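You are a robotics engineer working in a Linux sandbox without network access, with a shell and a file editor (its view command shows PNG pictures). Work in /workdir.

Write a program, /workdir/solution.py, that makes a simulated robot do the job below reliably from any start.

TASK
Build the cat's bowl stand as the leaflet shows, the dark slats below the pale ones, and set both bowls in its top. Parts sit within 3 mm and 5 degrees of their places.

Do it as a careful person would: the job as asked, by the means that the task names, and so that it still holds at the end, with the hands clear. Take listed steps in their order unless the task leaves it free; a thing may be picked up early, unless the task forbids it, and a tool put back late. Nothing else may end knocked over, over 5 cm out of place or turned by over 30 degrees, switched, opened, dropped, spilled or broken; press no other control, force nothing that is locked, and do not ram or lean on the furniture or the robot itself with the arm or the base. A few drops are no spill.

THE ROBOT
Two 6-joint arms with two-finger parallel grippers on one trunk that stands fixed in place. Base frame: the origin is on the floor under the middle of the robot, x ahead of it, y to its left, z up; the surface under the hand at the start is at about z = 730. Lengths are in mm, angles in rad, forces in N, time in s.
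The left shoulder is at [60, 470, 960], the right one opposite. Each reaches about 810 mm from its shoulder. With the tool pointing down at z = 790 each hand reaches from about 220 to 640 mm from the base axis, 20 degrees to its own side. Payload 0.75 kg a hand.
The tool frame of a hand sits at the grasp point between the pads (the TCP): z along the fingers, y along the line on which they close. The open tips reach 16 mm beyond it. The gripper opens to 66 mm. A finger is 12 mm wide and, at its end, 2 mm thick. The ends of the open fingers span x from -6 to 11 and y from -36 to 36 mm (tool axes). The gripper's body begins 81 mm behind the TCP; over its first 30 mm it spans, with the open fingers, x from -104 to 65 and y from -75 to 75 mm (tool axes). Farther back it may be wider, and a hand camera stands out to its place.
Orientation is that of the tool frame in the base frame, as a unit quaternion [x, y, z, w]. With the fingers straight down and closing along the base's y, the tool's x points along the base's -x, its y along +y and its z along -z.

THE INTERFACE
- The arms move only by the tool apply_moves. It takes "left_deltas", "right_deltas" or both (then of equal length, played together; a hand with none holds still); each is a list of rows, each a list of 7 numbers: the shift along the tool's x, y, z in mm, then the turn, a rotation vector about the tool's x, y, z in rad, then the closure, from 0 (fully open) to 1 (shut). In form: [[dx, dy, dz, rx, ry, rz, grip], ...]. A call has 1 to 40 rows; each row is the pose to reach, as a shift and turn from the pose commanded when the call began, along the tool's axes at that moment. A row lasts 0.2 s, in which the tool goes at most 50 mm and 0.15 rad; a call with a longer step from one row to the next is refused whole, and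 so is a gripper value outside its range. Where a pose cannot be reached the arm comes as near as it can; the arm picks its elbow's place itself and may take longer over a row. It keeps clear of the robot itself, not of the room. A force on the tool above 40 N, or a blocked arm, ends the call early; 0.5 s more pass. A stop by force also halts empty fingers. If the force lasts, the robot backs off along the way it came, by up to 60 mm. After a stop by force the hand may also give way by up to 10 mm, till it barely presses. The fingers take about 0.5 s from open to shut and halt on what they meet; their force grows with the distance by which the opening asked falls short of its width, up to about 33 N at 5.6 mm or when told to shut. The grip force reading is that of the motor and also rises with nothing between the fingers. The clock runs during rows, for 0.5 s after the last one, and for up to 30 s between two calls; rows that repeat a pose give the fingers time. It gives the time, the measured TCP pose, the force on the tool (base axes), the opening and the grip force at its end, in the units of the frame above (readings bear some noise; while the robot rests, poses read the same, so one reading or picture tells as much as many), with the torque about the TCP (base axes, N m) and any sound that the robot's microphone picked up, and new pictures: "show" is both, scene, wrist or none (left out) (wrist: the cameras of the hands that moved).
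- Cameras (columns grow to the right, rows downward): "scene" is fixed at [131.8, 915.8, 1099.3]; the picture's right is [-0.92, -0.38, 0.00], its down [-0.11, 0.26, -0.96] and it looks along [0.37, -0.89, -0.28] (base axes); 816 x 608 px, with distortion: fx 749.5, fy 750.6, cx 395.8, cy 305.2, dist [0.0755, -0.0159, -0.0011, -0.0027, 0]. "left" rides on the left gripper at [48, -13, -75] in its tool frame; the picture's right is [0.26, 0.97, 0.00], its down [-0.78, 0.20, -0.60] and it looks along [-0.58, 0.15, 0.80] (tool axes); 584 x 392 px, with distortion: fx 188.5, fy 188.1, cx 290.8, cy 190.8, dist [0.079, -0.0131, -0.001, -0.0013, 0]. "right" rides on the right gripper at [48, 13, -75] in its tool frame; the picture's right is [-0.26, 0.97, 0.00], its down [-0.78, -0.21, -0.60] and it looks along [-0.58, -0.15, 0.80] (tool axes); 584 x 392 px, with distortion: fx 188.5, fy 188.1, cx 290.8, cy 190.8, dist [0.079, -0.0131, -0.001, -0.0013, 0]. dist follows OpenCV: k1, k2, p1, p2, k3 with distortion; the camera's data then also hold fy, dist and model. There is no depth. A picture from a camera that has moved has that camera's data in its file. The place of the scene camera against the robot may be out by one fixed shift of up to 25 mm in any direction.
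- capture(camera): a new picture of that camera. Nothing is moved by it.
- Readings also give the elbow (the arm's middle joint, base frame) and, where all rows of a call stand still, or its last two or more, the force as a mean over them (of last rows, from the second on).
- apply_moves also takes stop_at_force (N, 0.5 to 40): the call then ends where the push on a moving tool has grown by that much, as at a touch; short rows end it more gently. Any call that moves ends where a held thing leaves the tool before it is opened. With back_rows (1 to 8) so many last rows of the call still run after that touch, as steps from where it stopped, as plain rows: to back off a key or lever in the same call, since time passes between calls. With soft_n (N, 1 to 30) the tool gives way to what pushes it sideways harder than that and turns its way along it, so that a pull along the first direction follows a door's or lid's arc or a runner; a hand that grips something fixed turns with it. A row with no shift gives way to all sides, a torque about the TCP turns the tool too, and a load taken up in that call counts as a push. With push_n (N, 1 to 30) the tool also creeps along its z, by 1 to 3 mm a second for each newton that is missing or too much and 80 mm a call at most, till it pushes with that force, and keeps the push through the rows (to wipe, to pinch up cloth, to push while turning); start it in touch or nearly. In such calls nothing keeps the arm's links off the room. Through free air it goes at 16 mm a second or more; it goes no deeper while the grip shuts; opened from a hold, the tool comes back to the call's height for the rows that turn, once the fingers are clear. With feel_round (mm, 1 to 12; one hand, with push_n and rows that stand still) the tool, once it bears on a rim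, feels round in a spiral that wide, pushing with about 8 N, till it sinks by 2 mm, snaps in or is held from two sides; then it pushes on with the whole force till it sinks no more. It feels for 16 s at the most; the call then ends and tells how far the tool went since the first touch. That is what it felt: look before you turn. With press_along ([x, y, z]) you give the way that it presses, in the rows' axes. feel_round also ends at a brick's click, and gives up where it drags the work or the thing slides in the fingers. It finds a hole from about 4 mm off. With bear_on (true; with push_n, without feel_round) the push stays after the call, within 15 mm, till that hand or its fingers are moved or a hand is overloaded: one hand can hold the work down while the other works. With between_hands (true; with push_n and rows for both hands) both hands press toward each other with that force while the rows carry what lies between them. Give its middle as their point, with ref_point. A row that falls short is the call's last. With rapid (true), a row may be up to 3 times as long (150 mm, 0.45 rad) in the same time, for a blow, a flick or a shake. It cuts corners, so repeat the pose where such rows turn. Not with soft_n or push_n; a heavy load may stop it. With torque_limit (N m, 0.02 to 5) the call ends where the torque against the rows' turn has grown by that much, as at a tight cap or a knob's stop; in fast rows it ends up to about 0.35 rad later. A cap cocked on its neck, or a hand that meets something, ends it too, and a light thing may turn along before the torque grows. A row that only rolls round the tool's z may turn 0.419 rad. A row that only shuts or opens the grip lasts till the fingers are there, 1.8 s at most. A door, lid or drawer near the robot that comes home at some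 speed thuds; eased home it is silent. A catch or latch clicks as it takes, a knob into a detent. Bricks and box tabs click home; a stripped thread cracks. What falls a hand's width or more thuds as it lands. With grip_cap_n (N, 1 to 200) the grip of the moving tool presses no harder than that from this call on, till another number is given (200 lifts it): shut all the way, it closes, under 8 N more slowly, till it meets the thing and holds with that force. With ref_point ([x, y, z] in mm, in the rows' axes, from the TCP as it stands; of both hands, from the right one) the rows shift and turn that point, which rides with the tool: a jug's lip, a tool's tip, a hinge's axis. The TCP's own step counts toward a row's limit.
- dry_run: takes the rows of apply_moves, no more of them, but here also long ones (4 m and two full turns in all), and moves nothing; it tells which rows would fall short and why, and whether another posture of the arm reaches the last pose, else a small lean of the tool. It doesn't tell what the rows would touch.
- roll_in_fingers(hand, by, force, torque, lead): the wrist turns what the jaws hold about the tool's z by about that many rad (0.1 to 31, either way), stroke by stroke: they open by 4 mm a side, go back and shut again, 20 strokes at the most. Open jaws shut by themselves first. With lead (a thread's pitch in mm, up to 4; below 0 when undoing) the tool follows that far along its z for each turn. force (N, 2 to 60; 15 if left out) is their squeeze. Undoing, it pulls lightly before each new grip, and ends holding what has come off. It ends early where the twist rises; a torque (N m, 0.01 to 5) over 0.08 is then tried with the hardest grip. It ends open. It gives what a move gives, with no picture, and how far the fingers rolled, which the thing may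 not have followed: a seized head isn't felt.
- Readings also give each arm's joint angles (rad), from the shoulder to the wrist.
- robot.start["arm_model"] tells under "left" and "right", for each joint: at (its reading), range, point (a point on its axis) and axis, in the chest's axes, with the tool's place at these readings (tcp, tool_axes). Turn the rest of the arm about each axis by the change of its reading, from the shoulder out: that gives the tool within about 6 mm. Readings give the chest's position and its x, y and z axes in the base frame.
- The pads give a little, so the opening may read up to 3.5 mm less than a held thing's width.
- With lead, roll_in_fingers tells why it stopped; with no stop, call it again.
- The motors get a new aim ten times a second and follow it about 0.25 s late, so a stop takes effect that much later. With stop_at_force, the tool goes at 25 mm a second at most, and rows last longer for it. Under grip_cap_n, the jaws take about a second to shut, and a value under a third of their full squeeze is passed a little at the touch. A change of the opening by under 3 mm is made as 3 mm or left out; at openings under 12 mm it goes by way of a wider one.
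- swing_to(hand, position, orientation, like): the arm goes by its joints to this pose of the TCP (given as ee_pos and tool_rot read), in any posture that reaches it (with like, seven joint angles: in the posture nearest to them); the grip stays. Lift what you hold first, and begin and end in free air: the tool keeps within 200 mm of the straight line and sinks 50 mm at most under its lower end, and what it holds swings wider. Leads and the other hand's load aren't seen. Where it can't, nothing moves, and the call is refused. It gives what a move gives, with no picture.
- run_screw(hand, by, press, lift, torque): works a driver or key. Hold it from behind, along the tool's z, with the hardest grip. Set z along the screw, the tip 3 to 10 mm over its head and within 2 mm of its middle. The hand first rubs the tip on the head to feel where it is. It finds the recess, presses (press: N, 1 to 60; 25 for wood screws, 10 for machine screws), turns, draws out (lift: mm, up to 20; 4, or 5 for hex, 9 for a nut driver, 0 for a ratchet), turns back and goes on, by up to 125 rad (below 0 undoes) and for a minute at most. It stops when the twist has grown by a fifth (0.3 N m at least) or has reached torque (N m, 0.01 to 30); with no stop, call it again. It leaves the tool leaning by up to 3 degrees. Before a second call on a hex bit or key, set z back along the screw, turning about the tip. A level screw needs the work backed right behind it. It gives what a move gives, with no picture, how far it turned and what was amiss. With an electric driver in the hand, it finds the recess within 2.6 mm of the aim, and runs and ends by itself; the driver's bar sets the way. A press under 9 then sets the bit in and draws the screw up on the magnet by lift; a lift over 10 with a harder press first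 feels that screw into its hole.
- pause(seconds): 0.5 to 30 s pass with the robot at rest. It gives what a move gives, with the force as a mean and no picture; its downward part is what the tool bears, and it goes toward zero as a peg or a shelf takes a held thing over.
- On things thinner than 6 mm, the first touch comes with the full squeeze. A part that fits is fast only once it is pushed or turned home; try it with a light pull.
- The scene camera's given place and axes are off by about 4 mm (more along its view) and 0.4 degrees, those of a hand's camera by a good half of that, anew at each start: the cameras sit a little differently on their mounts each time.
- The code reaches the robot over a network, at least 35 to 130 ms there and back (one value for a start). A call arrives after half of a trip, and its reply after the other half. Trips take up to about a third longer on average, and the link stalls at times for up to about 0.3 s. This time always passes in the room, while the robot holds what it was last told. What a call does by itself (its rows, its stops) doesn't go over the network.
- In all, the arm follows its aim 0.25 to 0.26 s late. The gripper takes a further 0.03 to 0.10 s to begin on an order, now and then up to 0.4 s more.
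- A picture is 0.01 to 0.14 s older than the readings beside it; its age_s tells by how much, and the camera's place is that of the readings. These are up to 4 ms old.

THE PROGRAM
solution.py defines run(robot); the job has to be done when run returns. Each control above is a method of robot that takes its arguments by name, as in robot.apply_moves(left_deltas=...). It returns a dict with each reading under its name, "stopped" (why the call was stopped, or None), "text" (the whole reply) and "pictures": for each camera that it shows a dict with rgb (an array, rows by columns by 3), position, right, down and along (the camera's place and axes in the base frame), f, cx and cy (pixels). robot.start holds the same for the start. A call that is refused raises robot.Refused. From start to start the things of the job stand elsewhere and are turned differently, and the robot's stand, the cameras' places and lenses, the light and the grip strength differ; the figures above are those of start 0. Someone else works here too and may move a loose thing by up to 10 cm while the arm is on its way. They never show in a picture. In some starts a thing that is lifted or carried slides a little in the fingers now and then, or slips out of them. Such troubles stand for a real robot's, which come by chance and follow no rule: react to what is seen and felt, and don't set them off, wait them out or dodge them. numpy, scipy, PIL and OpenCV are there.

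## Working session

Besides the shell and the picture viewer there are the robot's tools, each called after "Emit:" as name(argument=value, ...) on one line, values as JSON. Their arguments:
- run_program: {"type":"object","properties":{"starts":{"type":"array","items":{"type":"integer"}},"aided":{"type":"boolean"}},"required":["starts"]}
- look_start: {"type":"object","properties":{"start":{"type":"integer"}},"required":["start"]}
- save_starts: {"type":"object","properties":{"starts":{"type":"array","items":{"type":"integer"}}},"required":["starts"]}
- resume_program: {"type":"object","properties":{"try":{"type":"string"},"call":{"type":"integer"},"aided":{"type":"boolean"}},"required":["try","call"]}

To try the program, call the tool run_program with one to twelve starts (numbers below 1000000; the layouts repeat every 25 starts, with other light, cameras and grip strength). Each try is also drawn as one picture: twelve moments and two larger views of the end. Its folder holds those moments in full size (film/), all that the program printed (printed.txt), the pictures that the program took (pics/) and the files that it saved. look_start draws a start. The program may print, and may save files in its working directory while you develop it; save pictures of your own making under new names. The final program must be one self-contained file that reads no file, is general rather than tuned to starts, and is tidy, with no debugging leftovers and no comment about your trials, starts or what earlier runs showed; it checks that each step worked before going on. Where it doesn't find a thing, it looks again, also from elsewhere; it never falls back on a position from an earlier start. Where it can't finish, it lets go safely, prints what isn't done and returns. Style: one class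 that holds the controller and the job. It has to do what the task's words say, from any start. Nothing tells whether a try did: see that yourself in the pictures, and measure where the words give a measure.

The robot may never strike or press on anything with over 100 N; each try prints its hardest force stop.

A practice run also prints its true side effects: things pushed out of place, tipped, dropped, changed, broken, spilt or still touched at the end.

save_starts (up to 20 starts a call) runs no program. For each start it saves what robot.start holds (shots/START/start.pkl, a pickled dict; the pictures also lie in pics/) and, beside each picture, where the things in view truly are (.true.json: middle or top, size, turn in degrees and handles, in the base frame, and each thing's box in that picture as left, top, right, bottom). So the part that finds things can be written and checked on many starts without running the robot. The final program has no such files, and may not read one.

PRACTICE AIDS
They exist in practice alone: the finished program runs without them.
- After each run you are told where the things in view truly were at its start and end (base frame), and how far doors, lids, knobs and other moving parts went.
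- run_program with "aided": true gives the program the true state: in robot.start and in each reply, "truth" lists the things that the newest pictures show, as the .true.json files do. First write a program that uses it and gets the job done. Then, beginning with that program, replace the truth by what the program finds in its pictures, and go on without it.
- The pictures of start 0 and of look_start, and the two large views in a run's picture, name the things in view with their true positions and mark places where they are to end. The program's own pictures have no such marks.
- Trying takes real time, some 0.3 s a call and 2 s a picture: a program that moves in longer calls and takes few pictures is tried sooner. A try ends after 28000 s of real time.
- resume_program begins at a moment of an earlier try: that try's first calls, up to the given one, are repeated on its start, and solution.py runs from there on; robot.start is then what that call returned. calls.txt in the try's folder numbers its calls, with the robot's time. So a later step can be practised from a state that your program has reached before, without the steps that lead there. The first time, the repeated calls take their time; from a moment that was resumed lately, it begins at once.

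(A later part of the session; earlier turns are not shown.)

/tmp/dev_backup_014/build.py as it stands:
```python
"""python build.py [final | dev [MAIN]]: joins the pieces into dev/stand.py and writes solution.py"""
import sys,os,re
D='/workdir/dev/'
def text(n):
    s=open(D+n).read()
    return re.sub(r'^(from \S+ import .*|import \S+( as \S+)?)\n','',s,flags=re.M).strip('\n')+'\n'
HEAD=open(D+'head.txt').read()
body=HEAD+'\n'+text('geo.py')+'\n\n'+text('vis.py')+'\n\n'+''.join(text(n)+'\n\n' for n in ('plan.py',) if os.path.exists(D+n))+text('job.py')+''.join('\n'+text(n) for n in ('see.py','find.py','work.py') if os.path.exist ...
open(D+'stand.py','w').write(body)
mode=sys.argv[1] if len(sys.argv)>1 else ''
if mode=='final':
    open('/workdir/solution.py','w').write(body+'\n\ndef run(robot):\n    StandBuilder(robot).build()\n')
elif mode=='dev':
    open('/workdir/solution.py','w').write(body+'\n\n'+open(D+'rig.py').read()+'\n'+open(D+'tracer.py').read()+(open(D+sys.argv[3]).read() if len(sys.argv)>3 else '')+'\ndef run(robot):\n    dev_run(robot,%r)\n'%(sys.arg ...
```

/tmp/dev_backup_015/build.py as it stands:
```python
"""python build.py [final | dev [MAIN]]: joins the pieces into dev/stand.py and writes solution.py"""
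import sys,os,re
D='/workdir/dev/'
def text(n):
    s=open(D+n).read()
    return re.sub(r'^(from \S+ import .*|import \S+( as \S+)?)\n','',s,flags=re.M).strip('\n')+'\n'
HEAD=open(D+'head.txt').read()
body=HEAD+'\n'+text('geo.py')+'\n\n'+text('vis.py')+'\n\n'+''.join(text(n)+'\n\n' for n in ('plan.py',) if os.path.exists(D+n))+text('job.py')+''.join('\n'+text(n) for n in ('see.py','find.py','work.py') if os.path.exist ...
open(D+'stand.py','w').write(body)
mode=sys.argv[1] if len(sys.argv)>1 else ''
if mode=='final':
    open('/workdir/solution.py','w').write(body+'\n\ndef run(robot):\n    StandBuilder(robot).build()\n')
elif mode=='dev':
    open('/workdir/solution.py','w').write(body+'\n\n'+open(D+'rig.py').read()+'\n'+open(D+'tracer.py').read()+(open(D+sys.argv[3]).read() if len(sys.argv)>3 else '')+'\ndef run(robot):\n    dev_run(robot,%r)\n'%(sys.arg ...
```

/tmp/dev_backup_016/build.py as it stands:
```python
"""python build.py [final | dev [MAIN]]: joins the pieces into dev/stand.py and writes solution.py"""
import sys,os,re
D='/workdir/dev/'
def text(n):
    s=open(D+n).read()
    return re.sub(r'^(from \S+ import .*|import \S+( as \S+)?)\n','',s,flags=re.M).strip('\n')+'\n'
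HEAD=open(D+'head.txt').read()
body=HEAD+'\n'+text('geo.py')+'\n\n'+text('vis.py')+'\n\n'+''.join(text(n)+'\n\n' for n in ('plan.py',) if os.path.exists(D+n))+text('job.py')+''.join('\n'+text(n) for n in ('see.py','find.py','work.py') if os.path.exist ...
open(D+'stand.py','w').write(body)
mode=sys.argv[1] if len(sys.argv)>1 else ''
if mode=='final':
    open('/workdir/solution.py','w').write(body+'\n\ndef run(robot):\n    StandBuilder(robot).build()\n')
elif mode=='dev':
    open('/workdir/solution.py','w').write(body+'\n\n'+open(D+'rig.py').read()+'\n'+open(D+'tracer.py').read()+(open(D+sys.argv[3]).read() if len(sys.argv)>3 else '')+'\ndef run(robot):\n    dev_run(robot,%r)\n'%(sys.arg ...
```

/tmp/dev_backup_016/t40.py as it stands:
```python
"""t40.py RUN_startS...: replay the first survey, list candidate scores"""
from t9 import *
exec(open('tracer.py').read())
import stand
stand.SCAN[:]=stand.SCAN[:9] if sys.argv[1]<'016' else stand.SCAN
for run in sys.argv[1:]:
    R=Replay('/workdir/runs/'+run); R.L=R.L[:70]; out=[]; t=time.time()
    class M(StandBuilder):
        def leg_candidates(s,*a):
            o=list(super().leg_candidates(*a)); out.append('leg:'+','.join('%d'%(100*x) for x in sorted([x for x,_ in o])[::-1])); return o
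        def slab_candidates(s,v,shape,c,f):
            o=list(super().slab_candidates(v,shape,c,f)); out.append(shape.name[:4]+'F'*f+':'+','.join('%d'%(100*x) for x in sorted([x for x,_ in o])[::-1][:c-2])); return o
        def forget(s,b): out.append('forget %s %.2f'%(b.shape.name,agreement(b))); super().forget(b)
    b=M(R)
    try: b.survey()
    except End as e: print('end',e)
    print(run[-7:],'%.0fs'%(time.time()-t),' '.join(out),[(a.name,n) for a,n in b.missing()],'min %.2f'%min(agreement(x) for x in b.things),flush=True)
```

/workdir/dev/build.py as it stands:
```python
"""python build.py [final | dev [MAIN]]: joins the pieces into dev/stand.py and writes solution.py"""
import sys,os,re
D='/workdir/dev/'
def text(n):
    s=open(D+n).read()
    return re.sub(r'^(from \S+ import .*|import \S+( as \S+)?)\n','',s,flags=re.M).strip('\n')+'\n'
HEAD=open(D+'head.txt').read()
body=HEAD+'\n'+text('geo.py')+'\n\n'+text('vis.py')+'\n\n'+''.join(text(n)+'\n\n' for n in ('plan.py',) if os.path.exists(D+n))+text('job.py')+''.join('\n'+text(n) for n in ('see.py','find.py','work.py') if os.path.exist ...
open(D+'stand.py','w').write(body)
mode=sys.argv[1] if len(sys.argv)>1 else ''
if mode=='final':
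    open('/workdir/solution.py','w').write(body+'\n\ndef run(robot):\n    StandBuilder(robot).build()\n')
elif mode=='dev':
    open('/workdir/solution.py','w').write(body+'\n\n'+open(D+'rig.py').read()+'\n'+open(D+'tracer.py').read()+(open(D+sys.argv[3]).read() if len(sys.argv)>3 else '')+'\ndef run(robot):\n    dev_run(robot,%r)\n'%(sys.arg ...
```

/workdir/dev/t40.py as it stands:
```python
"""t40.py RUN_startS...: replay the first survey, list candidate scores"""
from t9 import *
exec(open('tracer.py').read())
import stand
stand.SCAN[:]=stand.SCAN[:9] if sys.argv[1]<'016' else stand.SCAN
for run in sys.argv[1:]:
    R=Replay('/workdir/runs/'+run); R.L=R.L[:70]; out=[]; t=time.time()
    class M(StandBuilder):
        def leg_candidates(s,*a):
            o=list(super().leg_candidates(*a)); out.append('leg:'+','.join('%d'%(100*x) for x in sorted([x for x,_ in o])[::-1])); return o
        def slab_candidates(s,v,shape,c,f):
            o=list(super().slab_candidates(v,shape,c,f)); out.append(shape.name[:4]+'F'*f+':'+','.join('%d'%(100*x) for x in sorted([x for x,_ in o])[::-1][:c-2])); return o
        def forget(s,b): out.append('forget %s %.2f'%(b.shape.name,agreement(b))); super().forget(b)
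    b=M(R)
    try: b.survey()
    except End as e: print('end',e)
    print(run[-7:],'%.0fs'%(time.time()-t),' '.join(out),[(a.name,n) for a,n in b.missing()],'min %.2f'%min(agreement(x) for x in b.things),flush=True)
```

```bash
cd /workdir/dev && sed -n 1,400p vis.py
```

```text
from types import SimpleNamespace as Record
import cv2
from scipy.spatial import cKDTree
from geo import *

# ---------------------------------------------------------------- shapes
# A shape has boxes (what it hides), hulls (what it may touch) and edges (what a camera sees
# of it). An edge is a row of its two ends and the outward normals of the faces that meet at it.


def box(x, y, z):
    return np.array([x, y, z], float).T


def outline_edges(corners, z, side=1):
    """Edges round a level face that looks up (side 1) or down; a hole runs clockwise."""
    a = np.column_stack([corners, np.full(len(corners), z)])
    b = np.roll(a, -1, 0)
    return np.stack([a, b, np.tile(side * EZ, (len(a), 1)), unit(np.cross(b - a, EZ))], 1)


def upright_edges(corners, low, high):
    ring = outline_edges(corners, low)
    return np.stack([ring[:, 0], ring[:, 0] + (high - low) * EZ, ring[:, 3], np.roll(ring[:, 3], 1, 0)], 1)


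def prism_edges(corners, low, high):
    return np.concatenate([outline_edges(corners, high), outline_edges(corners, low, -1),
                           upright_edges(corners, low, high)])


def rectangle(x, y, at=(0, 0)):
    return np.array([[x, y], [-x, y], [-x, -y], [x, -y]]) + at


def circle(radius, at=(0, 0), count=48):
    angle = np.arange(count) * 2 * np.pi / count
    return radius * np.column_stack([np.cos(angle), np.sin(angle)]) + at


def box_points(span, spacing=1e3):
    """Points on the faces of a box; its corners, if they may lie far apart."""
    grid = np.stack(np.meshgrid(*[np.linspace(a, b, int((b - a) / spacing) + 2) for a, b in span.T]), -1).reshape(-1, 3)
    return grid[(grid[:, None] == span).any((1, 2))]


def make_shape(name, kind, boxes, edges, hulls=None, bevel=0.0):
    pieces, lines = [], []
    for line, (a, b, first, second) in enumerate(np.concatenate(edges) if edges else ()):
        cuts = np.linspace(a, b, int(np.ceil(np.linalg.norm(b - a) / 32)) + 1)
        pieces += [(p, q, first, second) for p, q in zip(cuts, cuts[1:])]
        lines += [line] * (len(cuts) - 1)
    boxes = np.array(boxes)
    return Record(name=name, kind=kind, bevel=bevel, boxes=boxes, edges=np.array(pieces), lines=np.array(lines),
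                  hulls=hulls or [box_points(b) for b in boxes],
                  bounds=np.array([boxes[:, 0].min(0), boxes[:, 1].max(0)]),
                  points=np.vstack(hulls or [box_points(b, 14) for b in boxes]))


def board_shape(name, kind, x, y, z, holes=(), bevel=0.0):
    """A slab about its middle, with half sizes x, y, z and holes in its upper face."""
    return make_shape(name, kind, [box((-x, x), (-y, y), (-z, z))],
                      [prism_edges(rectangle(x, y), -z, z)] + [outline_edges(h[::-1], z) for h in holes], bevel=bevel)


def leg_shape(half=14.0, tenon=8.0, groove=4.6, body=32.0, end=47.0, chamfer=2.4):
    """Upright about its middle, with the grooves in its +x and +y faces."""
    section = np.array([(half, half), (groove, half), (groove, tenon), (-groove, tenon), (-groove, half),
                        (-half, half), (-half, -half), (half, -half), (half, -groove), (tenon, -groove),
                        (tenon, groove), (half, groove)])
    square, tip, length = rectangle(tenon, tenon), rectangle(tenon - chamfer, tenon - chamfer), (-body, body)
    edges = prism_edges(section, -body, body)
    flush = np.isclose(np.abs(edges[:, :2, :2]).max((1, 2)), tenon) & (edges[:, 0, 2] == edges[:, 1, 2])
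    return make_shape('leg', 'orange',
                      [box((-half, tenon), (-half, tenon), length), box((-half, half), (-half, -groove), length),
                       box((-half, -groove), (-half, half), length), box((groove, half), (groove, half), length),
                       box((-tenon, tenon), (-tenon, tenon), (chamfer - end, end - chamfer)),
                       box((chamfer - tenon, tenon - chamfer), (chamfer - tenon, tenon - chamfer), (-end, end))],
                      [edges[~flush], upright_edges(square, body, end - chamfer), upright_edges(square, chamfer - end, -body),
                       outline_edges(square, end - chamfer), outline_edges(square, chamfer - end, -1),
                       outline_edges(tip, end), outline_edges(tip, -end, -1)],
                      [box_points(box((-half, half), (-half, half), (z, z + 8))) for z in np.arange(-body, body, 8)] +
                      [box_points(box((-tenon, tenon), (-tenon, tenon), z)) for z in ((-end, -body), (body, end))])


def bowl_shape(outer=57.6, bead=0.7, base=39.0, height=39.0):
    """About the middle of the bead that runs round its flange."""
    rim = outline_edges(circle(outer), bead)
    return make_shape('bowl', 'steel',
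                      [box((-x, x), (-y, y), (-height, -2)) for x, y in ((base, 18), (18, base), (31, 31))],
                      [rim, outline_edges(circle(BOWL_MOUTH)[::-1], -1)],
                      [np.vstack([rim[:, 0], outline_edges(circle(base), -height)[:, 0]])])


def solid(*boxes):
    """A shape that only hides and hinders."""
    return make_shape('link', 'plain', [box(*b) for b in boxes], [])


def thing(shape, place):
    return Record(shape=shape, pose=place, seat=None, support=np.zeros((1, 2)))


# The kit, in mm. The long sides of plinth, top, rack, slats and panels run along their y.
CORNERS = rectangle(60.0, 140.0)
BOWL_HOLES = np.array([(0, -66.0), (0, 66.0)])
BOWL_MOUTH = 48.6
RACK_HOLES = np.array([(0, y) for y in (-108.0, -36.0, 36.0, 108.0)])
PLINTH = board_shape('plinth', 'pale', 80, 160, 10, [rectangle(8.4, 8.4, at) for at in CORNERS])
TOP = board_shape('top', 'pale', 80, 160, 8,
                  [rectangle(8.7, 8.7, at) for at in CORNERS] + [circle(52.8, at) for at in BOWL_HOLES])
RACK = board_shape('rack', 'pale', 20, 135, 8, [rectangle(9.2, 9.2, at) for at in RACK_HOLES])
LEG = leg_shape()
PALE_SLAT = board_shape('pale slat', 'pale', 4, 130.5, 16, bevel=1.2)
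DARK_SLAT = board_shape('dark slat', 'dark', 4, 130.5, 16, bevel=1.5)
PANEL = board_shape('end panel', 'pale', 4, 50.5, 31.5, bevel=1.2)
BOWL = bowl_shape()
KIT = ((PLINTH, 1), (RACK, 1), (TOP, 1), (LEG, 4), (DARK_SLAT, 2), (PALE_SLAT, 2), (PANEL, 2), (BOWL, 2))
# How each stands as it is laid out: the height of its upper face, and how far its place and turn may be off.
RESTS = {'plinth': (23, (4, 4, 0.5), (0.2, 0.2, 2)),
         'rack': (16, (4, 4, 1), (0.3, 0.3, 2)),
         'top': (34, (4, 4, 2), (1, 1, 2)),
         'pale slat': (31, (2.5, 10, 1.5), (0.7, 1.5, 1.5)),
         'dark slat': (31, (2.5, 10, 1.5), (0.7, 1.5, 1.5)),
         'end panel': (62, (2.5, 5, 1.5), (1, 2, 3)),
         'bowl': (39, (6, 6, 5), (10, 10, 0.1))}
# How each may lie after a fall, in degrees: its headings, pitches and rolls.
FALLS = {'top': (range(0, 180, 5), range(-30, 31, 6), range(-30, 31, 10)),
         'pale slat': (range(0, 180, 4), range(-32, 33, 4), range(0, 180, 45)),
         'dark slat': (range(0, 180, 4), range(-32, 33, 4), range(0, 180, 45)),
         'end panel': (range(0, 180, 9), range(-30, 31, 10), range(0, 180, 15)),
         'bowl': ([0], range(-36, 37, 9), range(-36, 37, 9))}


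def attitudes(headings, pitches=(0,), rolls=(0,)):
    turns = spin(EZ, rad(headings))[:, None, None] @ spin(EX, rad(pitches))[:, None] @ spin(EY, rad(rolls))
    return turns.reshape(-1, 4, 4)


def resting_doubt(body):
    """How far a body that was found may be off, given that it rests on something."""
    if body.shape is LEG or body.pose[2, 2] ** 2 < 0.98:
        return spread(3, 5)
    return spread(*RESTS[body.shape.name][1:], body.pose)


def doubt_of(body, distance):
    """The covariance of a body whose corners may be off by about this distance."""
    half = np.ptp(body.shape.points, axis=0) / 2
    return spread(distance, np.degrees(distance / np.maximum(np.sqrt(half @ half - half ** 2), 35)), body.pose)


def inside(points, body, margin=0.0):
    """Which points lie in the body, widened by the margin."""
    inner = carry(inverse(body.pose), points)[:, None]
    return ((inner > body.shape.boxes[:, 0] - margin) & (inner < body.shape.boxes[:, 1] + margin)).all(2).any(1)


def overlap(first, second):
    """Whether two bodies would fill the same space."""
    return any(inside(carry(a.pose, a.shape.points * 0.7 + a.shape.bounds.mean(0) * 0.3), b).mean() > 0.1
               for a, b in ((first, second), (second, first)))


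# ---------------------------------------------------------------- cameras

def camera_pose(picture):
    axes = np.column_stack([picture['right'], picture['down'], picture['along']])
    return pose(picture['position'], Rotation.from_matrix(axes).as_matrix())


def project(view, points):
    """Pixels of points given in the camera's frame; far outside for what it cannot see."""
    k1, k2, p1, p2, k3 = view.dist
    depth = np.maximum(points[..., 2], 1.0)
    x, y = points[..., 0] / depth, points[..., 1] / depth
    r2 = x * x + y * y
    gain = 1 + r2 * (k1 + r2 * (k2 + r2 * k3))
    u = view.f[0] * (x * gain + 2 * p1 * x * y + p2 * (r2 + 2 * x * x)) + view.centre[0]
    v = view.f[1] * (y * gain + 2 * p2 * x * y + p1 * (r2 + 2 * y * y)) + view.centre[1]
    hidden = (r2 > view.field) | (points[..., 2] < 5)
    return np.stack([np.where(hidden, -1e3, u), np.where(hidden, -1e3, v)], -1)


def pixels(view, points):
    """Pixels of points given in the world."""
    camera = view.pose @ view.mount
    return project(view, (points - camera[:3, 3]) @ camera[:3, :3])


def sample(image, at):
    """Interpolated values at pixels (..., 2); zero outside the picture."""
    flat = at.reshape(-1, 2).astype(np.float32)
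    padded = np.concatenate([flat, np.zeros((-len(flat) % 1024, 2), np.float32)]).reshape(-1, 1024, 2)
    if not len(flat):
        return np.zeros(at.shape[:-1] + image.shape[2:], image.dtype)
    values = cv2.remap(image, padded, None, cv2.INTER_LINEAR)
    return values.reshape((-1,) + image.shape[2:])[:len(flat)].reshape(at.shape[:-1] + image.shape[2:])


def make_view(picture, place, mount=np.eye(4)):
    rgb = np.asarray(picture['rgb'], np.float32)
    f, centre = (picture['f'], picture.get('fy', picture['f'])), (picture['cx'], picture['cy'])
    free = np.zeros(rgb.shape[:2], np.float32)
    free[3:-3, 3:-3] = 1
    return Record(rgb=rgb, f=f, centre=centre, dist=np.asarray(picture.get('dist', np.zeros(5)), float),
                  field=1.15 * (centre[0] ** 2 + centre[1] ** 2) / f[0] ** 2, pose=place, mount=mount, free=free,
                  robot=[], distances=None, orange=None)


def blocked(eye, points, bodies, margin=0.35):
    """Which points are hidden from the eye by the bodies' boxes (shrunk by the margin)."""
    hidden = np.zeros(len(points), bool)
    for body in bodies:
        back = inverse(body.pose)
        start = carry(back, eye[None])[0]
        way = carry(back, points) - start
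        way = 1 / np.where(np.abs(way) < 1e-6, 1e-6, way)
        rows = np.flatnonzero(~hidden)
        for k, boxes in enumerate((body.shape.bounds[None], body.shape.boxes)):
            low = (boxes[:, None, 0] + margin - start) * way[rows]
            high = (boxes[:, None, 1] - margin - start) * way[rows]
            enter, leave = np.minimum(low, high).max(2), np.maximum(low, high).min(2)
            rows = rows[((enter < leave) & (enter < 1) & (leave > 0)).any(0)]
            if not len(rows):
                break
        hidden[rows] = True
    return hidden


# ---------------------------------------------------------------- edges in a picture

def edge_points(view, body, blockers=(), spacing=5.0):
    """Points on the body's visible edges, with the way across the edge in the picture."""
    camera = view.pose @ view.mount
    local = inverse(camera) @ body.pose
    eye = inverse(local)[:3, 3]
    edges = body.shape.edges
    facing = np.einsum('nij,nj->ni', edges[:, 2:], unit(eye - edges[:, 0])) > 0
    dull = facing.all(1) & ((edges[:, 2:] @ body.pose[2, :3]).max(1) < 0.6) & (body.shape.bevel > 0)
    rows = np.flatnonzero(facing.any(1) & ~dull)
    ends = project(view, carry(local, edges[rows, :2].reshape(-1, 3))).reshape(-1, 2, 2)
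    length = np.where(ends.min((1, 2)) > -900, np.linalg.norm(ends[:, 1] - ends[:, 0], axis=1), 0)
    count = np.where(length > 2.5, np.maximum(np.round(length / spacing), 1), 0).astype(int)
    piece = np.repeat(np.arange(len(rows)), count)
    share = (np.arange(len(piece)) - np.repeat(np.cumsum(count) - count, count) + 0.5) / count[piece]
    row = rows[piece]
    along = edges[row, 1] - edges[row, 0]
    points = edges[row, 0] + share[:, None] * along
    at = project(view, carry(local, points))
    keep = sample(view.free, at) > 0.99
    keep[keep] = ~blocked(camera[:3, 3], carry(body.pose, points[keep]),
                          [body] + [b for b in blockers if b is not body] + view.robot)
    row, points, at, along, piece = row[keep], points[keep], at[keep], unit(along[keep]), piece[keep]
    if body.shape.bevel:
        # Of a bevel one sees the border that stands out farther or, within the outline, the lower one.
        first, second = edges[row, 2], edges[row, 3]
        side = np.cross(along, points - eye)
        share = np.abs(np.sum(first * side, 1)) > np.abs(np.sum(second * side, 1))
        share = np.where(facing[row].all(1), (second - first) @ body.pose[2, :3] > 0, share)[:, None] * 1.0
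        points = points - body.shape.bevel * (share * second + (1 - share) * first)
        at = project(view, carry(local, points))
    tangent = unit(project(view, carry(local, points + 0.05 * along)) - at)
    across = tangent[:, ::-1] * (1, -1)
    # The way across points out of the face that is seen; of two, out of the upper one.
    up = edges[row, 2:] @ body.pose[2, :3]
    which = np.argmax(facing[row] * (2 + up), 1)
    face, other = edges[row, 2 + which], edges[row, 3 - which]
    outward = other - face * np.sum(other * face, 1, keepdims=True)
    across *= np.where(np.sum((project(view, carry(local, points + 0.05 * outward)) - at) * across, 1) < 0, -1, 1)[:, None]
    scale = np.linalg.norm(np.sum((project(view, carry(local, points + 0.01 * np.eye(3)[:, None])) - at) * across, -1), axis=0)
    return Record(points=points, at=at, across=across, rim=~facing[row].all(1), row=row, scale=np.minimum(100 * scale, 8),
                  zoom=np.clip(100 * scale / 1.5, 1, 3),
                  lit=up[np.arange(len(row)), which] > 0.8, size=(length / np.maximum(count, 1))[piece])


def warmth(rgb):
    """Near 0.5 on the legs' orange wood, 0.2 on pale wood and 0 on grey."""
    return (rgb[..., 0] - 0.5 * (rgb[..., 1] + rgb[..., 2])) / (rgb[..., 0] + 25.0)


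def find_steps(view, body, found, reach):
    """Add to each edge point the colour steps across it: how far off, and how strong."""
    offsets = np.arange(-reach - 2, reach + 2.1, 0.5)
    tangent = found.across[:, ::-1] * (1, -1) * np.minimum(found.size / 4, 1.4)[:, None]
    line = found.at[:, None] + offsets[:, None] * (found.across * found.zoom[:, None])[:, None]
    profile = sample(view.rgb, line[:, :, None] + np.array([-1, 0, 1])[:, None] * tangent[:, None, None]).mean(2)
    free = sample(view.free, line) > 0.99
    slope = np.zeros_like(profile)
    slope[:, 2:-2] = (profile[:, 4:] + profile[:, 3:-1] - profile[:, 1:-3] - profile[:, :-4]) / 3
    size = np.linalg.norm(slope, axis=2)
    before, here, after = size[:, 3:-5], size[:, 4:-4], size[:, 5:-3]
    inner, outer = profile[:, :-8], profile[:, 8:]
    strength = here / (0.12 * np.maximum(inner, outer).max(2) + 6)
    peak = (here > before) & (here >= after) & free[:, :-8] & free[:, 8:] & (strength > 0.3)
    if body.shape.kind == 'pale':
        peak &= ~found.lit[:, None] | (slope[:, 4:-4].sum(2) < 0)
    if body.shape.kind == 'orange':
        peak &= (warmth(inner) > 0.2) & (found.rim[:, None] | (warmth(outer) > 0.2))
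    strength = np.where(peak, np.tanh(strength / 1.5), 0)
    offset = offsets[4:-4] + 0.25 * (before - after) / np.minimum(before - 2 * here + after, -1e-6)
    best = np.argsort(-strength / (1 + np.abs(offsets[4:-4]) / reach), 1)[:, :4]
    found.offset = np.where(np.take_along_axis(peak, best, 1), np.take_along_axis(offset, best, 1), 0)
    found.strength = np.take_along_axis(strength, best, 1)
    return found


def crowded(found):
    """Edge points with another, parallel edge too near to be told apart."""
    out = np.zeros(len(found.at), bool)
    i, j = cKDTree(found.at).query_pairs(4.5, output_type='ndarray').T
    apart = np.abs(np.sum((found.at[i] - found.at[j]) * found.across[i], 1))
    near = (np.abs(np.sum(found.across[i] * found.across[j], 1)) > 0.9) & (apart < 2.0) & (apart > 0.4) & \
        (found.row[i] != found.row[j])
    out[i[near]] = out[j[near]] = True
    return out


def spread(shift, angle, place=np.eye(4)):
    """Covariance of a pose known to about shift (mm) and angle (degrees) along the axes of place."""
    axes = np.kron(np.eye(2), place[:3, :3])
    return axes @ np.diag(np.concatenate([np.broadcast_to(shift, 3), rad(np.broadcast_to(angle, 3))]) ** 2) @ axes.T


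def leverage(lever):
    """The step of a pose that hangs by the lever from a point, for each step of that point."""
    slope = np.eye(6)
    slope[:3, 3:] = -skew(lever)
    return slope


def belief(items, doubt):
    """What is known of some views or bodies before a fit: they are where they now stand, within a covariance."""
    return Record(items=items, poses=np.array([item.pose for item in items]), doubt=doubt)


def fit(views, bodies, beliefs, blockers=(), ties=(), reaches=(6, 3, 2)):
    """Move the items of the beliefs until the bodies' edges lie on the pictures' edges.

    A tie (view, body, pose, covariance) draws a body to a pose in that view's frame. Leaves in each belief
    the doubt that is left, and in each body its support: per view, the points tried and those that agree.
    """
    loose = [item for known in beliefs for item in known.items]
    slot = {id(item): slice(6 * k, 6 * k + 6) for k, item in enumerate(loose)}
    firmness = block_diag(np.zeros((0, 0)), *[np.linalg.inv(known.doubt) for known in beliefs])
    blockers = list(bodies) + [b for b in blockers if not among(b, bodies)]
    for reach in reaches:
        pairs = [(view, body, edge_points(view, body, blockers)) for view in views for body in bodies]
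        pairs = [(view, body, find_steps(view, body, found, reach)) for view, body, found in pairs if len(found.at)]
        for view, body, found in pairs:
            found.weight = np.where(crowded(found), 0.2, 1.0) * np.minimum(found.size / 5, 1) * \
                np.where(found.rim | (body.shape.bevel == 0), 1.0, 0.4)
        for width in np.maximum(reach * np.array([0.6, 0.45, 0.3, 0.22, 0.22]), 0.5):
            normal = firmness.copy()
            pull = firmness @ np.ravel([gap(place, item.pose) for known in beliefs
                                        for place, item in zip(known.poses, known.items)])

            def add(parts, weight, error):
                parts = [(slot[id(item)], slope) for item, slope in parts if id(item) in slot]
                for rows, slope in parts:
                    weighted = slope.T * weight if weight.ndim == 1 else slope.T @ weight
                    pull[rows] += weighted @ error
                    for columns, other in parts:
                        normal[rows, columns] += weighted @ other

            for view, body, held, doubt in ties:
                back = np.kron(np.eye(2), view.pose[:3, :3].T)
                lever = leverage(body.pose[:3, 3] - view.pose[:3, 3])
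                add([(body, back), (view, -back @ lever)], np.linalg.inv(doubt), gap(held, inverse(view.pose) @ body.pose))
            for view, body, found in pairs:
                world = carry(body.pose, found.points)
                moved = np.sum((pixels(view, world + np.vstack([np.zeros(3), 0.01 * np.eye(3)])[:, None]) - found.at)
                               * found.across, -1) / found.zoom
                slope = np.clip((moved[1:] - moved[0]).T / 0.01, -20, 20)
                errors = found.offset - moved[0][:, None]
                belief = found.strength * np.exp(-0.5 * (errors / width) ** 2)
                total = belief.sum(1)
                found.error = (belief * errors).sum(1) / np.maximum(total, 1e-9)
                found.agree = total / (total + 0.25)
                found.slopes = [(body, np.hstack([slope, np.cross(world - body.pose[:3, 3], slope)])),
                                (view, -np.hstack([slope, np.cross(world - view.pose[:3, 3], slope)]))]
                # The points of one edge share an error, so together they count for no more than that allows.
                weight, line = found.weight * found.agree / width ** 2, body.shape.lines[found.row]
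                shared = (0.25 ** 2 + (found.scale * (0.22 + 0.2 * body.shape.bevel)) ** 2) / found.zoom ** 2
                add(found.slopes, weight / (1 + np.bincount(line, weight * shared)[line]), found.error)
            step = np.linalg.solve(normal, pull)
            for item in loose:
                item.pose = nudge(item.pose, step[slot[id(item)]])
    for body in bodies:
        body.support = np.zeros((len(views), 2))
    for view, body, found in pairs:
        body.support[[view is other for other in views]] = found.weight.sum(), found.weight @ np.minimum(found.agree / 0.65, 1)
    left = np.linalg.inv(normal)
    for known in beliefs:
        rows = slice(slot[id(known.items[0])].start, slot[id(known.items[-1])].stop)
        known.left = left[rows, rows]


# ---------------------------------------------------------------- searching
```

```bash
cd /workdir/dev && sed -n 400,722p vis.py
```

```text
def edge_distances(view):
    """For 16 ways from bright to dark, each pixel's distance to the nearest such edge."""
    if view.distances is None:
        smooth = np.sqrt(cv2.GaussianBlur(view.rgb, (0, 0), 0.8) + 10) * 16
        dx, dy = (cv2.Sobel(smooth, cv2.CV_32F, *order) for order in ((1, 0), (0, 1)))
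        edge = (cv2.Canny(dx.astype(np.int16), dy.astype(np.int16), 30, 55, L2gradient=True) > 0) & (view.free > 0)
        way = np.arctan2(-dy.sum(2), -dx.sum(2)) * 8 / np.pi
        view.distances = np.stack([
            np.minimum(4 * cv2.distanceTransform((~(edge & (np.abs((way - k + 8) % 16 - 8) < 1))).astype(np.uint8),
                                                 cv2.DIST_L2, 3), 255).astype(np.uint8) for k in range(16)])
    return view.distances


def match(view, local, points, outward, signed, width):
    """How near points lie to the picture's edges, for many poses (local: body in camera).

    outward is a step from each point along its edge, with the face on its left in the
    picture. Returns a closeness from 0 to 1 and whether the point is in the picture.
    """
    distances = edge_distances(view)
    local = local.astype(np.float32)
    at = project(view, carry(local, points.astype(np.float32)))
    way = project(view, carry(local, (points + outward).astype(np.float32))) - at
    bins = np.round(np.arctan2(-way[..., 0], way[..., 1]) * 8 / np.pi).astype(int) % 16
    u = np.clip(at[..., 0] + 0.5, 0, view.free.shape[1] - 1).astype(int)
    v = np.clip(at[..., 1] + 0.5, 0, view.free.shape[0] - 1).astype(int)
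    distance = np.minimum(distances[bins, v, u], np.where(signed, 255, distances[bins ^ 8, v, u]))
    seen = view.free[v, u] > 0
    return seen / (1 + (distance / np.float32(4 * width)) ** 2), seen


def template(view, body, blockers=(), most=160):
    """The body's visible edge points, as match takes them."""
    found = edge_points(view, body, blockers)
    rows = np.unique(np.linspace(0, len(found.at) - 1, min(most, len(found.at))).astype(int))
    points, ends = found.points[rows], body.shape.edges[found.row[rows]]
    along = 0.5 * unit(ends[:, 1] - ends[:, 0])
    way = pixels(view, carry(body.pose, points + along)) - found.at[rows]
    along *= np.sign(np.sum(way[:, ::-1] * (1, -1) * found.across[rows], 1))[:, None]
    return points, along, found.lit[rows] & (body.shape.kind == 'pale')


def anneal(score, covariance, widths, count=600):
    """The step with the best score(steps, width), by sampling ever nearer to the best ones."""
    random = np.random.default_rng(0)
    information = np.linalg.pinv(covariance)
    best = random.multivariate_normal(np.zeros(len(covariance)), covariance, count, method='eigh')
    best[0] = 0
    for width in widths:
        scatter = np.cov(best.T) * 0.4 + covariance * 1e-4
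        steps = np.vstack([best, best[random.integers(len(best), size=count)] +
                           random.multivariate_normal(np.zeros(len(covariance)), scatter, count, method='eigh')])
        scores = score(steps, width) - 0.5 * np.einsum('ni,ij,nj->n', steps, information, steps)
        best = steps[np.argsort(-scores)[:count // 15]]
    return best[0]


def aim(view, bodies, covariance, widths=(8, 6, 5, 4, 3, 2.5, 2, 1.5)):
    """Roughly find the pose of a view, near where it is believed to be, from known bodies."""
    parts = [(body, template(view, body, bodies, 120)) for body in bodies]
    points = np.vstack([carry(body.pose, part[0]) for body, part in parts])
    along = np.vstack([part[1] @ body.pose[:3, :3].T for body, part in parts])
    signed = np.concatenate([part[2] for _, part in parts])

    def score(steps, width):
        near, seen = match(view, inverse(nudge(view.pose, steps) @ view.mount), points, along, signed, width)
        return np.sum(near + 0.35 * ~seen, 1)

    if len(points):
        view.pose = nudge(view.pose, anneal(score, covariance, widths))


def unexplained(view, bodies):
    """The view without the edges of the bodies that are known."""
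    covered = np.zeros(view.free.shape, np.uint8)
    for body in bodies:
        u, v = np.round(edge_points(view, body, bodies, 2.0).at).astype(int).T
        covered[v, u] = 1
    rest = Record(**vars(view))
    rest.free, rest.distances = view.free * (cv2.dilate(covered, np.ones((4, 4), np.uint8)) == 0), None
    return rest


def edge_volume(views, xs, ys, heights, signed, width):
    """For 16 ways across a level edge, how clearly (0 to 255) the views show one at each point of a grid."""
    grid = np.stack(np.meshgrid(xs, ys, [0], indexing='ij'), -1).reshape(-1, 3)
    near, seen = np.zeros((16, len(heights), len(grid)), np.float32), np.zeros((len(heights), len(grid)), np.float32)
    for view in views:
        distances = edge_distances(view)
        distances = distances if signed else np.minimum(distances, np.roll(distances, 8, 0))
        for layer, height in enumerate(heights):
            at = pixels(view, grid + height * EZ)
            rows = np.flatnonzero(sample(view.free, at) > 0.99)
            dx, dy = (pixels(view, grid[rows] + height * EZ + way) - at[rows] for way in (EX, EY))
            u, v = np.round(at[rows]).astype(int).T
            sharp = np.minimum(np.sqrt(np.abs(dx[:, 0] * dy[:, 1] - dx[:, 1] * dy[:, 0])), 1)
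            for k in range(16):
                way = np.cos(k * np.pi / 8) * dx + np.sin(k * np.pi / 8) * dy
                bins = np.round(np.arctan2(way[:, 0], -way[:, 1]) * 8 / np.pi).astype(int) % 16
                near[k, layer, rows] += sharp / (1 + (distances[bins, v, u] / (4 * width)) ** 2)
            seen[layer, rows] += sharp
    near *= 255 / (seen + 0.2)
    return near.astype(np.uint16).reshape(16, len(heights), len(xs), len(ys))


def upper_outline(shape, attitude, most=48):
    """Points round the face that looks up, and for each of them the way (0 to 15) across its edge."""
    edges = carry(attitude, shape.edges)
    up = edges[:, 2:, 2].max(1)
    a, b, first, second = np.swapaxes(edges[up > up.max() - 0.01], 0, 1)
    along = (b - a) * np.sign(np.sum(np.cross(b - a, EZ) * (first + second), 1, keepdims=True))
    ways = np.round(np.arctan2(along[:, 1], along[:, 0]) * 8 / np.pi).astype(int) % 16
    rows = np.unique(np.linspace(0, 2 * len(a) - 1, most).astype(int))
    return (a[rows // 2] + (b - a)[rows // 2] * (0.25 + 0.5 * (rows % 2))[:, None]), ways[rows // 2]


def sweep(views, shape, heights, area, turns, count, cell=2.5, width=2.0):
    """The likeliest poses, best first, of a shape in one of these turns whose upper face lies within these heights."""
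    xs, ys = np.arange(*area[0], cell), np.arange(*area[1], cell)
    pad = int(np.linalg.norm(shape.bounds[1]) / cell) + 2
    volume = np.pad(edge_volume(views, xs, ys, heights, shape.kind == 'pale', width), [(0, 0)] * 2 + [(pad, pad)] * 2)
    best, best_turn, best_height = np.zeros((3, len(xs), len(ys)), np.float32)
    for index, attitude in enumerate(turns):
        points, ways = upper_outline(shape, attitude)
        lowest = points[:, 2].min()
        layers = np.abs((points[:, 2:] - lowest) - (heights - heights[0])).argmin(1)
        total = np.zeros((len(heights) - layers.max(), len(xs), len(ys)), np.uint16)
        for (i, j), layer, way in zip(np.round(points[:, :2] / cell).astype(int) + pad, layers, ways):
            total += volume[way, layer:layer + len(total), i:i + len(xs), j:j + len(ys)]
        score = total.max(0) / np.float32(len(points))
        better = score > best
        best[better], best_turn[better] = score[better], index
        best_height[better] = heights[total[:, better].argmax(0)] - lowest
    peaks = np.argwhere(best >= cv2.dilate(best, np.ones((9, 9), np.uint8)))
    peaks = peaks[np.argsort(-best[tuple(peaks.T)])[:count]]
    return [pose([xs[i], ys[j], best_height[i, j]]) @ turns[int(best_turn[i, j])] for i, j in peaks]


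def seek(views, body, covariance, blockers=(), widths=(5, 4, 3, 2.5, 2, 1.5), count=400):
    """Roughly move a body, within the covariance, to where the views show its edges."""
    parts = [(view, template(view, body, blockers, 90)) for view in views]

    def score(steps, width):
        poses, total = nudge(body.pose, steps), np.zeros(len(steps))
        for view, part in parts:
            if len(part[0]):
                near, seen = match(view, inverse(view.pose @ view.mount) @ poses, *part, width)
                total += np.sum(near + 0.35 * ~seen, 1)
        return total

    body.pose = nudge(body.pose, anneal(score, covariance, widths, count))


def best_views(views, body, count, blockers=()):
    """The views that show most of the body."""
    shown = np.array([len(edge_points(view, body, blockers).at) for view in views])
    return [views[k] for k in np.argsort(-shown)[:count] if shown[k] > 0.15 * shown.max()]


def face_colour(views, body, blockers=()):
    """The median colour of a slab's upper face."""
    local = np.stack(np.meshgrid(*[np.linspace(-0.6, 0.6, 5)] * 3), -1).reshape(-1, 3)
    up = np.argmax(np.abs(body.pose[2, :3]))
    local[:, up] = np.sign(body.pose[2, up])
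    points, colours = carry(body.pose, local * body.shape.bounds[1]), [np.zeros((1, 3))]
    for view in views:
        at = pixels(view, points)
        hidden = blocked((view.pose @ view.mount)[:3, 3], points, [b for b in blockers if b is not body] + view.robot)
        colours.append(sample(view.rgb, at)[(sample(view.free, at) > 0.99) & ~hidden])
    return np.median(np.vstack(colours), 0)


def orange(view):
    """Where the picture has the colour of the legs' wood."""
    if view.orange is None:
        red, green, blue = np.log(cv2.GaussianBlur(view.rgb, (0, 0), 0.7) + 8).transpose(2, 0, 1)
        view.orange = (np.clip((red - green - 0.2) / 0.1, 0, 1) * np.clip((green - blue - 0.2) / 0.1, 0, 1)).astype(np.float32)
    return view.orange


def orange_rods(views, area, floor, count, blockers=(), cell=5.0):
    """Poses, with z along the rod, where the views agree on something orange of a leg's size."""
    low = np.array([area[0][0], area[1][0], floor + 1])
    size = (np.array([area[0][1], area[1][1], floor + 125]) - low) // cell
    grid = (np.stack(np.indices(size.astype(int)), -1) * cell + low).astype(np.float32)
    votes, seen = np.zeros((2,) + grid.shape[:3], np.float32)
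    sights = []
    for view in views:
        at = np.array([pixels(view, layer) for layer in grid], np.float32)
        free = sample(view.free, at) > 0.99
        sights.append((view, free, sample(orange(view), at) * free))
        votes += sights[-1][2]
    maybe = votes > 1.2
    for view, free, vote in sights:
        hidden = blocked((view.pose @ view.mount)[:3, 3], grid[maybe], list(blockers) + view.robot)
        seen[maybe] += np.where(hidden, vote[maybe], free[maybe])
    filled = np.clip((votes / (seen + 0.3) - 0.45) / 0.35, 0, 1) * maybe
    tilts = [(0, 0)] + [(tilt, heading) for tilt in (50, 64, 77, 90) for heading in range(0, 360 - 180 * (tilt == 90), 15)]
    turns = np.array([spin(EZ, rad(heading)) @ spin(EY, rad(tilt)) for tilt, heading in tilts])
    core = np.array([(*at, z) for z in np.linspace(-28, 28, 5) for at in circle(9, count=6)] + [(0, 0, -40), (0, 0, 40)] * 3)
    shell = np.array([(*at, z) for z in (-25, 0, 25) for at in circle(26, count=6)] + [(0, 0, -58), (0, 0, 58)] * 2)
    core, shell = carry(turns, core), carry(turns, shell)

    def share(centre, points):
        cells = np.round((centre + points - low) / cell).astype(int)
        inside = ((cells >= 0) & (cells < size)).all(-1)
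        return (filled[tuple(np.moveaxis(cells * inside[..., None], -1, 0))] * inside).mean(-1)

    def take_out(place):
        local = carry(inverse(place), grid)
        filled[(np.hypot(local[..., 0], local[..., 1]) < 24) & (np.abs(local[..., 2]) < 52)] = 0

    for body in blockers:
        if body.shape is LEG:
            take_out(body.pose)
    rods = []
    for _ in range(count):
        dense = uniform_filter(filled, 3)
        centres = grid[dense > max(0.75 * dense.max(), 0.25)]
        centres = centres[::len(centres) // 1200 + 1]
        if len(centres):
            score = np.array([share(centre, core) - 0.5 * share(centre, shell) for centre in centres])
            i, k = np.unravel_index(np.argmax(score), score.shape)
            rods.append(shifted(turns[k], centres[i]))
            take_out(rods[-1])
    return rods


def agreement(body):
    """The share of the body's visible edges that the last fit found in the pictures."""
    tried, agreed = body.support.sum(0)
    return agreed / (tried + 3)


def merit(body):
    """How much the pictures spoke for the body's pose in the last fit."""
    tried, agreed = body.support.sum(0)
    return agreed - 0.5 * tried


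# ---------------------------------------------------------------- the gripper
# Sections of a finger: z, then its span in x and (outward from the pad) in y.

FINGER = np.array([(16, -3, 10, 0, 3), (-42, -19, 22, 5, 21), (-49, -21, 30, 6, 25), (-56, -23, 31, 7, 28),
                   (-61, -17, 23, 7, 27), (-81, -17, 23, 7, 27)], float)


def fingertip_shape(opening):
    """The outlines of both fingertips, as the hand's own camera sees them."""
    outline = np.array([(-8.65, 1.9, -4), (-1.65, 0.1, 16), (8.65, 0.1, 16), (11.95, 21.7, -14)]) + opening / 2 * EY
    edges = [(a, b, -EZ, EZ) for line in (outline, outline * (1, -1, 1)) for a, b in zip(line, line[1:])]
    return make_shape('fingertips', 'plain', [np.zeros((2, 3))], [edges])


def mask_fingers(view, opening, margin=2.0):
    """Mark the pixels that the hand's own fingers may cover as not free."""
    height, width = view.free.shape
    matrix = np.array([[view.f[0], 0, view.centre[0]], [0, view.f[1], view.centre[1]], [0, 0, 1]])
    grid = np.stack(np.meshgrid(np.arange(0, width + 8, 8.0), np.arange(0, height + 8, 8.0)), -1)
    rays = cv2.undistortPoints(grid.reshape(-1, 1, 2), matrix, view.dist).reshape(grid.shape).astype(np.float32)
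    rays = sample(rays, np.stack(np.meshgrid(np.arange(width), np.arange(height)), -1) / 8)
    canvas = np.ones((1000, 1000), np.float32)
    for side in (-1, 1):
        for pair in zip(FINGER, FINGER[1:]):
            corners = np.array([(x, side * (opening / 2 + y), z + margin * (z > 0))
                                for z, x0, x1, y0, y1 in pair
                                for x in (x0 - margin, x1 + margin) for y in (y0 - margin, y1 + margin)])
            local = carry(inverse(view.mount), corners)
            flat = local[:, :2] / np.maximum(local[:, 2:], 4) * 200 + 500
            cv2.fillConvexPoly(canvas, cv2.convexHull(np.round(flat).astype(np.int32)), 0)
    view.free *= sample(canvas, rays * 200 + 500) > 0.99


# Rail, the box on one side, the hand camera on the other, and the housing up to the wrist.
PALM = solid(((-28, 34), (-75, 75), (-111, -81)), ((-104, -28), (-28, 28), (-140, -81)),
             ((34, 65), (-27, 27), (-100, -66)), ((-32, 42), (-45, 45), (-225, -111)))
LINK = solid(((-45, 45), (-45, 45), (-30, 330)))
COLUMN = solid(((-90, 90), (-90, 90), (-300, 20)))


def hand_points(opening):
    """Points all over the hand, in the tool's frame."""
    points = [PALM.points]
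    for z in np.concatenate([np.arange(16, -12, -4), np.arange(-12, -81, -7)]):
        x0, x1, y0, y1 = (np.interp(-z, -FINGER[:, 0], FINGER[:, k]) for k in range(1, 5))
        points += [[(x, side * (opening / 2 + y), z)] for side in (-1, 1)
                   for x in np.linspace(x0, x1, int((x1 - x0) / 9) + 2) for y in np.linspace(y0, y1, int((y1 - y0) / 9) + 2)]
    return np.vstack(points)


def finger_shape(opening):
    """Both fingers as stacks of boxes."""
    boxes = []
    cuts = np.array([16, 8, 0, -12, -26, -42, -81])
    for high, low in zip(cuts, cuts[1:]):
        x0, x1, y0, y1 = (np.interp(-max(low + 2, -56), -FINGER[:, 0], FINGER[:, k]) for k in range(1, 5))
        boxes += [((x0, x1), sorted(side * (opening / 2 + np.array([y0 / 2, y1]))), (low, high)) for side in (-1, 1)]
    return solid(*boxes)


# ---------------------------------------------------------------- room to move
# A relief holds, for each square millimetre of the bench, the height of what stands there.

RELIEF_CORNER, RELIEF_SIZE = np.array([0, -800]), (1000, 1700)


def relief(things, ground, margin):
    """The things drawn over the ground's relief, all widened by the margin."""
    heights = np.zeros(RELIEF_SIZE, np.float32)
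    hulls = [carry(item.pose, hull) for item in things for hull in item.shape.hulls]
    for hull in sorted(hulls, key=lambda hull: hull[:, 2].max()):
        outline = cv2.convexHull(np.round(16 * (hull[:, :2] - RELIEF_CORNER))[:, ::-1].astype(np.int32))
        cv2.fillConvexPoly(heights, outline, hull[:, 2].max(), cv2.LINE_8, 4)
    kernel = cv2.getStructuringElement(cv2.MORPH_ELLIPSE if margin < 6 else cv2.MORPH_RECT, (2 * margin + 1,) * 2)
    return cv2.dilate(np.maximum(heights, ground), kernel)


def headroom(heights, poses, points):
    """For each pose, how far the lowest of its points stays above the relief."""
    world = carry(poses.astype(np.float32), points.astype(np.float32))
    i, j = (np.clip(world[..., k] - RELIEF_CORNER[k] + 0.5, 0, RELIEF_SIZE[k] - 1).astype(int) for k in (0, 1))
    return (world[..., 2] - heights[i, j]).min(-1)
```

```bash
cd /workdir/dev && python build.py && export OMP_NUM_THREADS=1 OPENBLAS_NUM_THREADS=1 && ls ../runs | tr '\n' ' ' && du -sh ../runs && df -h /workdir | tail -1 && sed -i "s/'F'\*f/'F'*bool(f)/" t40.py && (python t40.py 016_start35 016_start42 016_start43 016_start44 017_start53 017_start55 > ../v/o1.txt 2>&1 &  python t40.py 016_start46 016_start47 016_start48 016_start49 017_start60 017_start68 > ../v/o2.txt 2>&1; wait; cat ../v/o1.txt ../v/o2.txt)
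```

```text
003_start4 004_start0 005_start0 006_start2 006_start6 006_start8 007_start0 007_start14 008_start10 008_start12 008_start13 008_start17 008_start18 008_start22 008_start3 008_start5 009_start7 010_start7 011_start7 012_start26 012_start27 012_start28 013_start25 013_start26 013_start28 013_start29 013_start30 013_start31 013_start32 013_start33 014_start28 014_start33 015_start34 015_start35 015_start36 015_start37 015_start38 015_start39 015_start40 015_start41 015_start42 015_start43 015_start44 015_start45 016_start35 016_start42 016_start43 016_start44 016_start46 016_start47 016_start48 016_start49 017_start50 017_start51 017_start53 017_start55 017_start60 017_start64 017_start67 017_start68 11G	../runs
/dev/vda        252G   13G   69G  16% /
start35 24s rack:87,32 top:93,14 leg:80,80,79,35,7 dark:86,77,0 pale:79,77,31 end :80,78,41 bowl:89,87,0 leg:27,12 leg:27,12 [('leg', 1)] min 0.00
start42 17s rack:72,33 top:93,15 leg:76,76,72,71,12 dark:78,71,0 pale:71,67,37 end :78,77,36 bowl:82,80,16 [] min 0.60
start43 17s rack:80,26 top:93,26 leg:87,85,79,78,14 dark:91,91,0 pale:93,85,52 end :85,80,47 bowl:92,91,27 [] min 0.60
start44 17s rack:84,0 top:96,13 leg:84,84,84,83,29 dark:84,68,0 pale:79,78,41 end :81,79,32 bowl:83,81,24 [] min 0.00
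start53 17s rack:85,29 top:93,10 leg:78,78,71,64,58 dark:79,70,0 pale:88,67,35 end :81,80,52 bowl:78,76,26 [] min 0.65
start55 25s rack:85,37 top:85,13 leg:84,78,72,21,16 dark:88,80,0 pale:92,85,37 end :76,72,39 bowl:89,88,31 leg:36,16 leg:36,16 [('leg', 1)] min 0.66
start46 17s rack:82,0 top:89,13 leg:85,80,77,67,11 dark:89,76,0 pale:84,79,45 end :75,75,0 bowl:89,88,32 [] min 0.27
start47 26s rack:72,0 top:91,17 leg:82,76,73,17,9 dark:84,64,0 pale:77,75,39 end :80,76,31 bowl:84,79,25 leg:15,12 leg:15,12 [('leg', 1)] min 0.68
start48 17s rack:79,0 top:86,12 leg:76,73,72,70,24 dark:82,72,0 pale:70,69,42 end :75,73,37 bowl:81,79,28 [] min 0.23
start49 17s rack:80,0 top:92,14 leg:86,78,77,77,13 dark:87,84,0 pale:77,73,39 end :81,77,39 bowl:93,82,26 [] min 0.61
start60 17s rack:87,0 top:93,13 leg:86,80,79,73,22 dark:77,69,0 pale:82,76,35 end :83,80,0 bowl:86,80,0 [] min 0.40
start68 18s rack:82,29 top:94,25 leg:86,85,82,80,10 dark:89,89,0 pale:96,83,43 end :78,78,48 bowl:92,90,33 [] min 0.46
```

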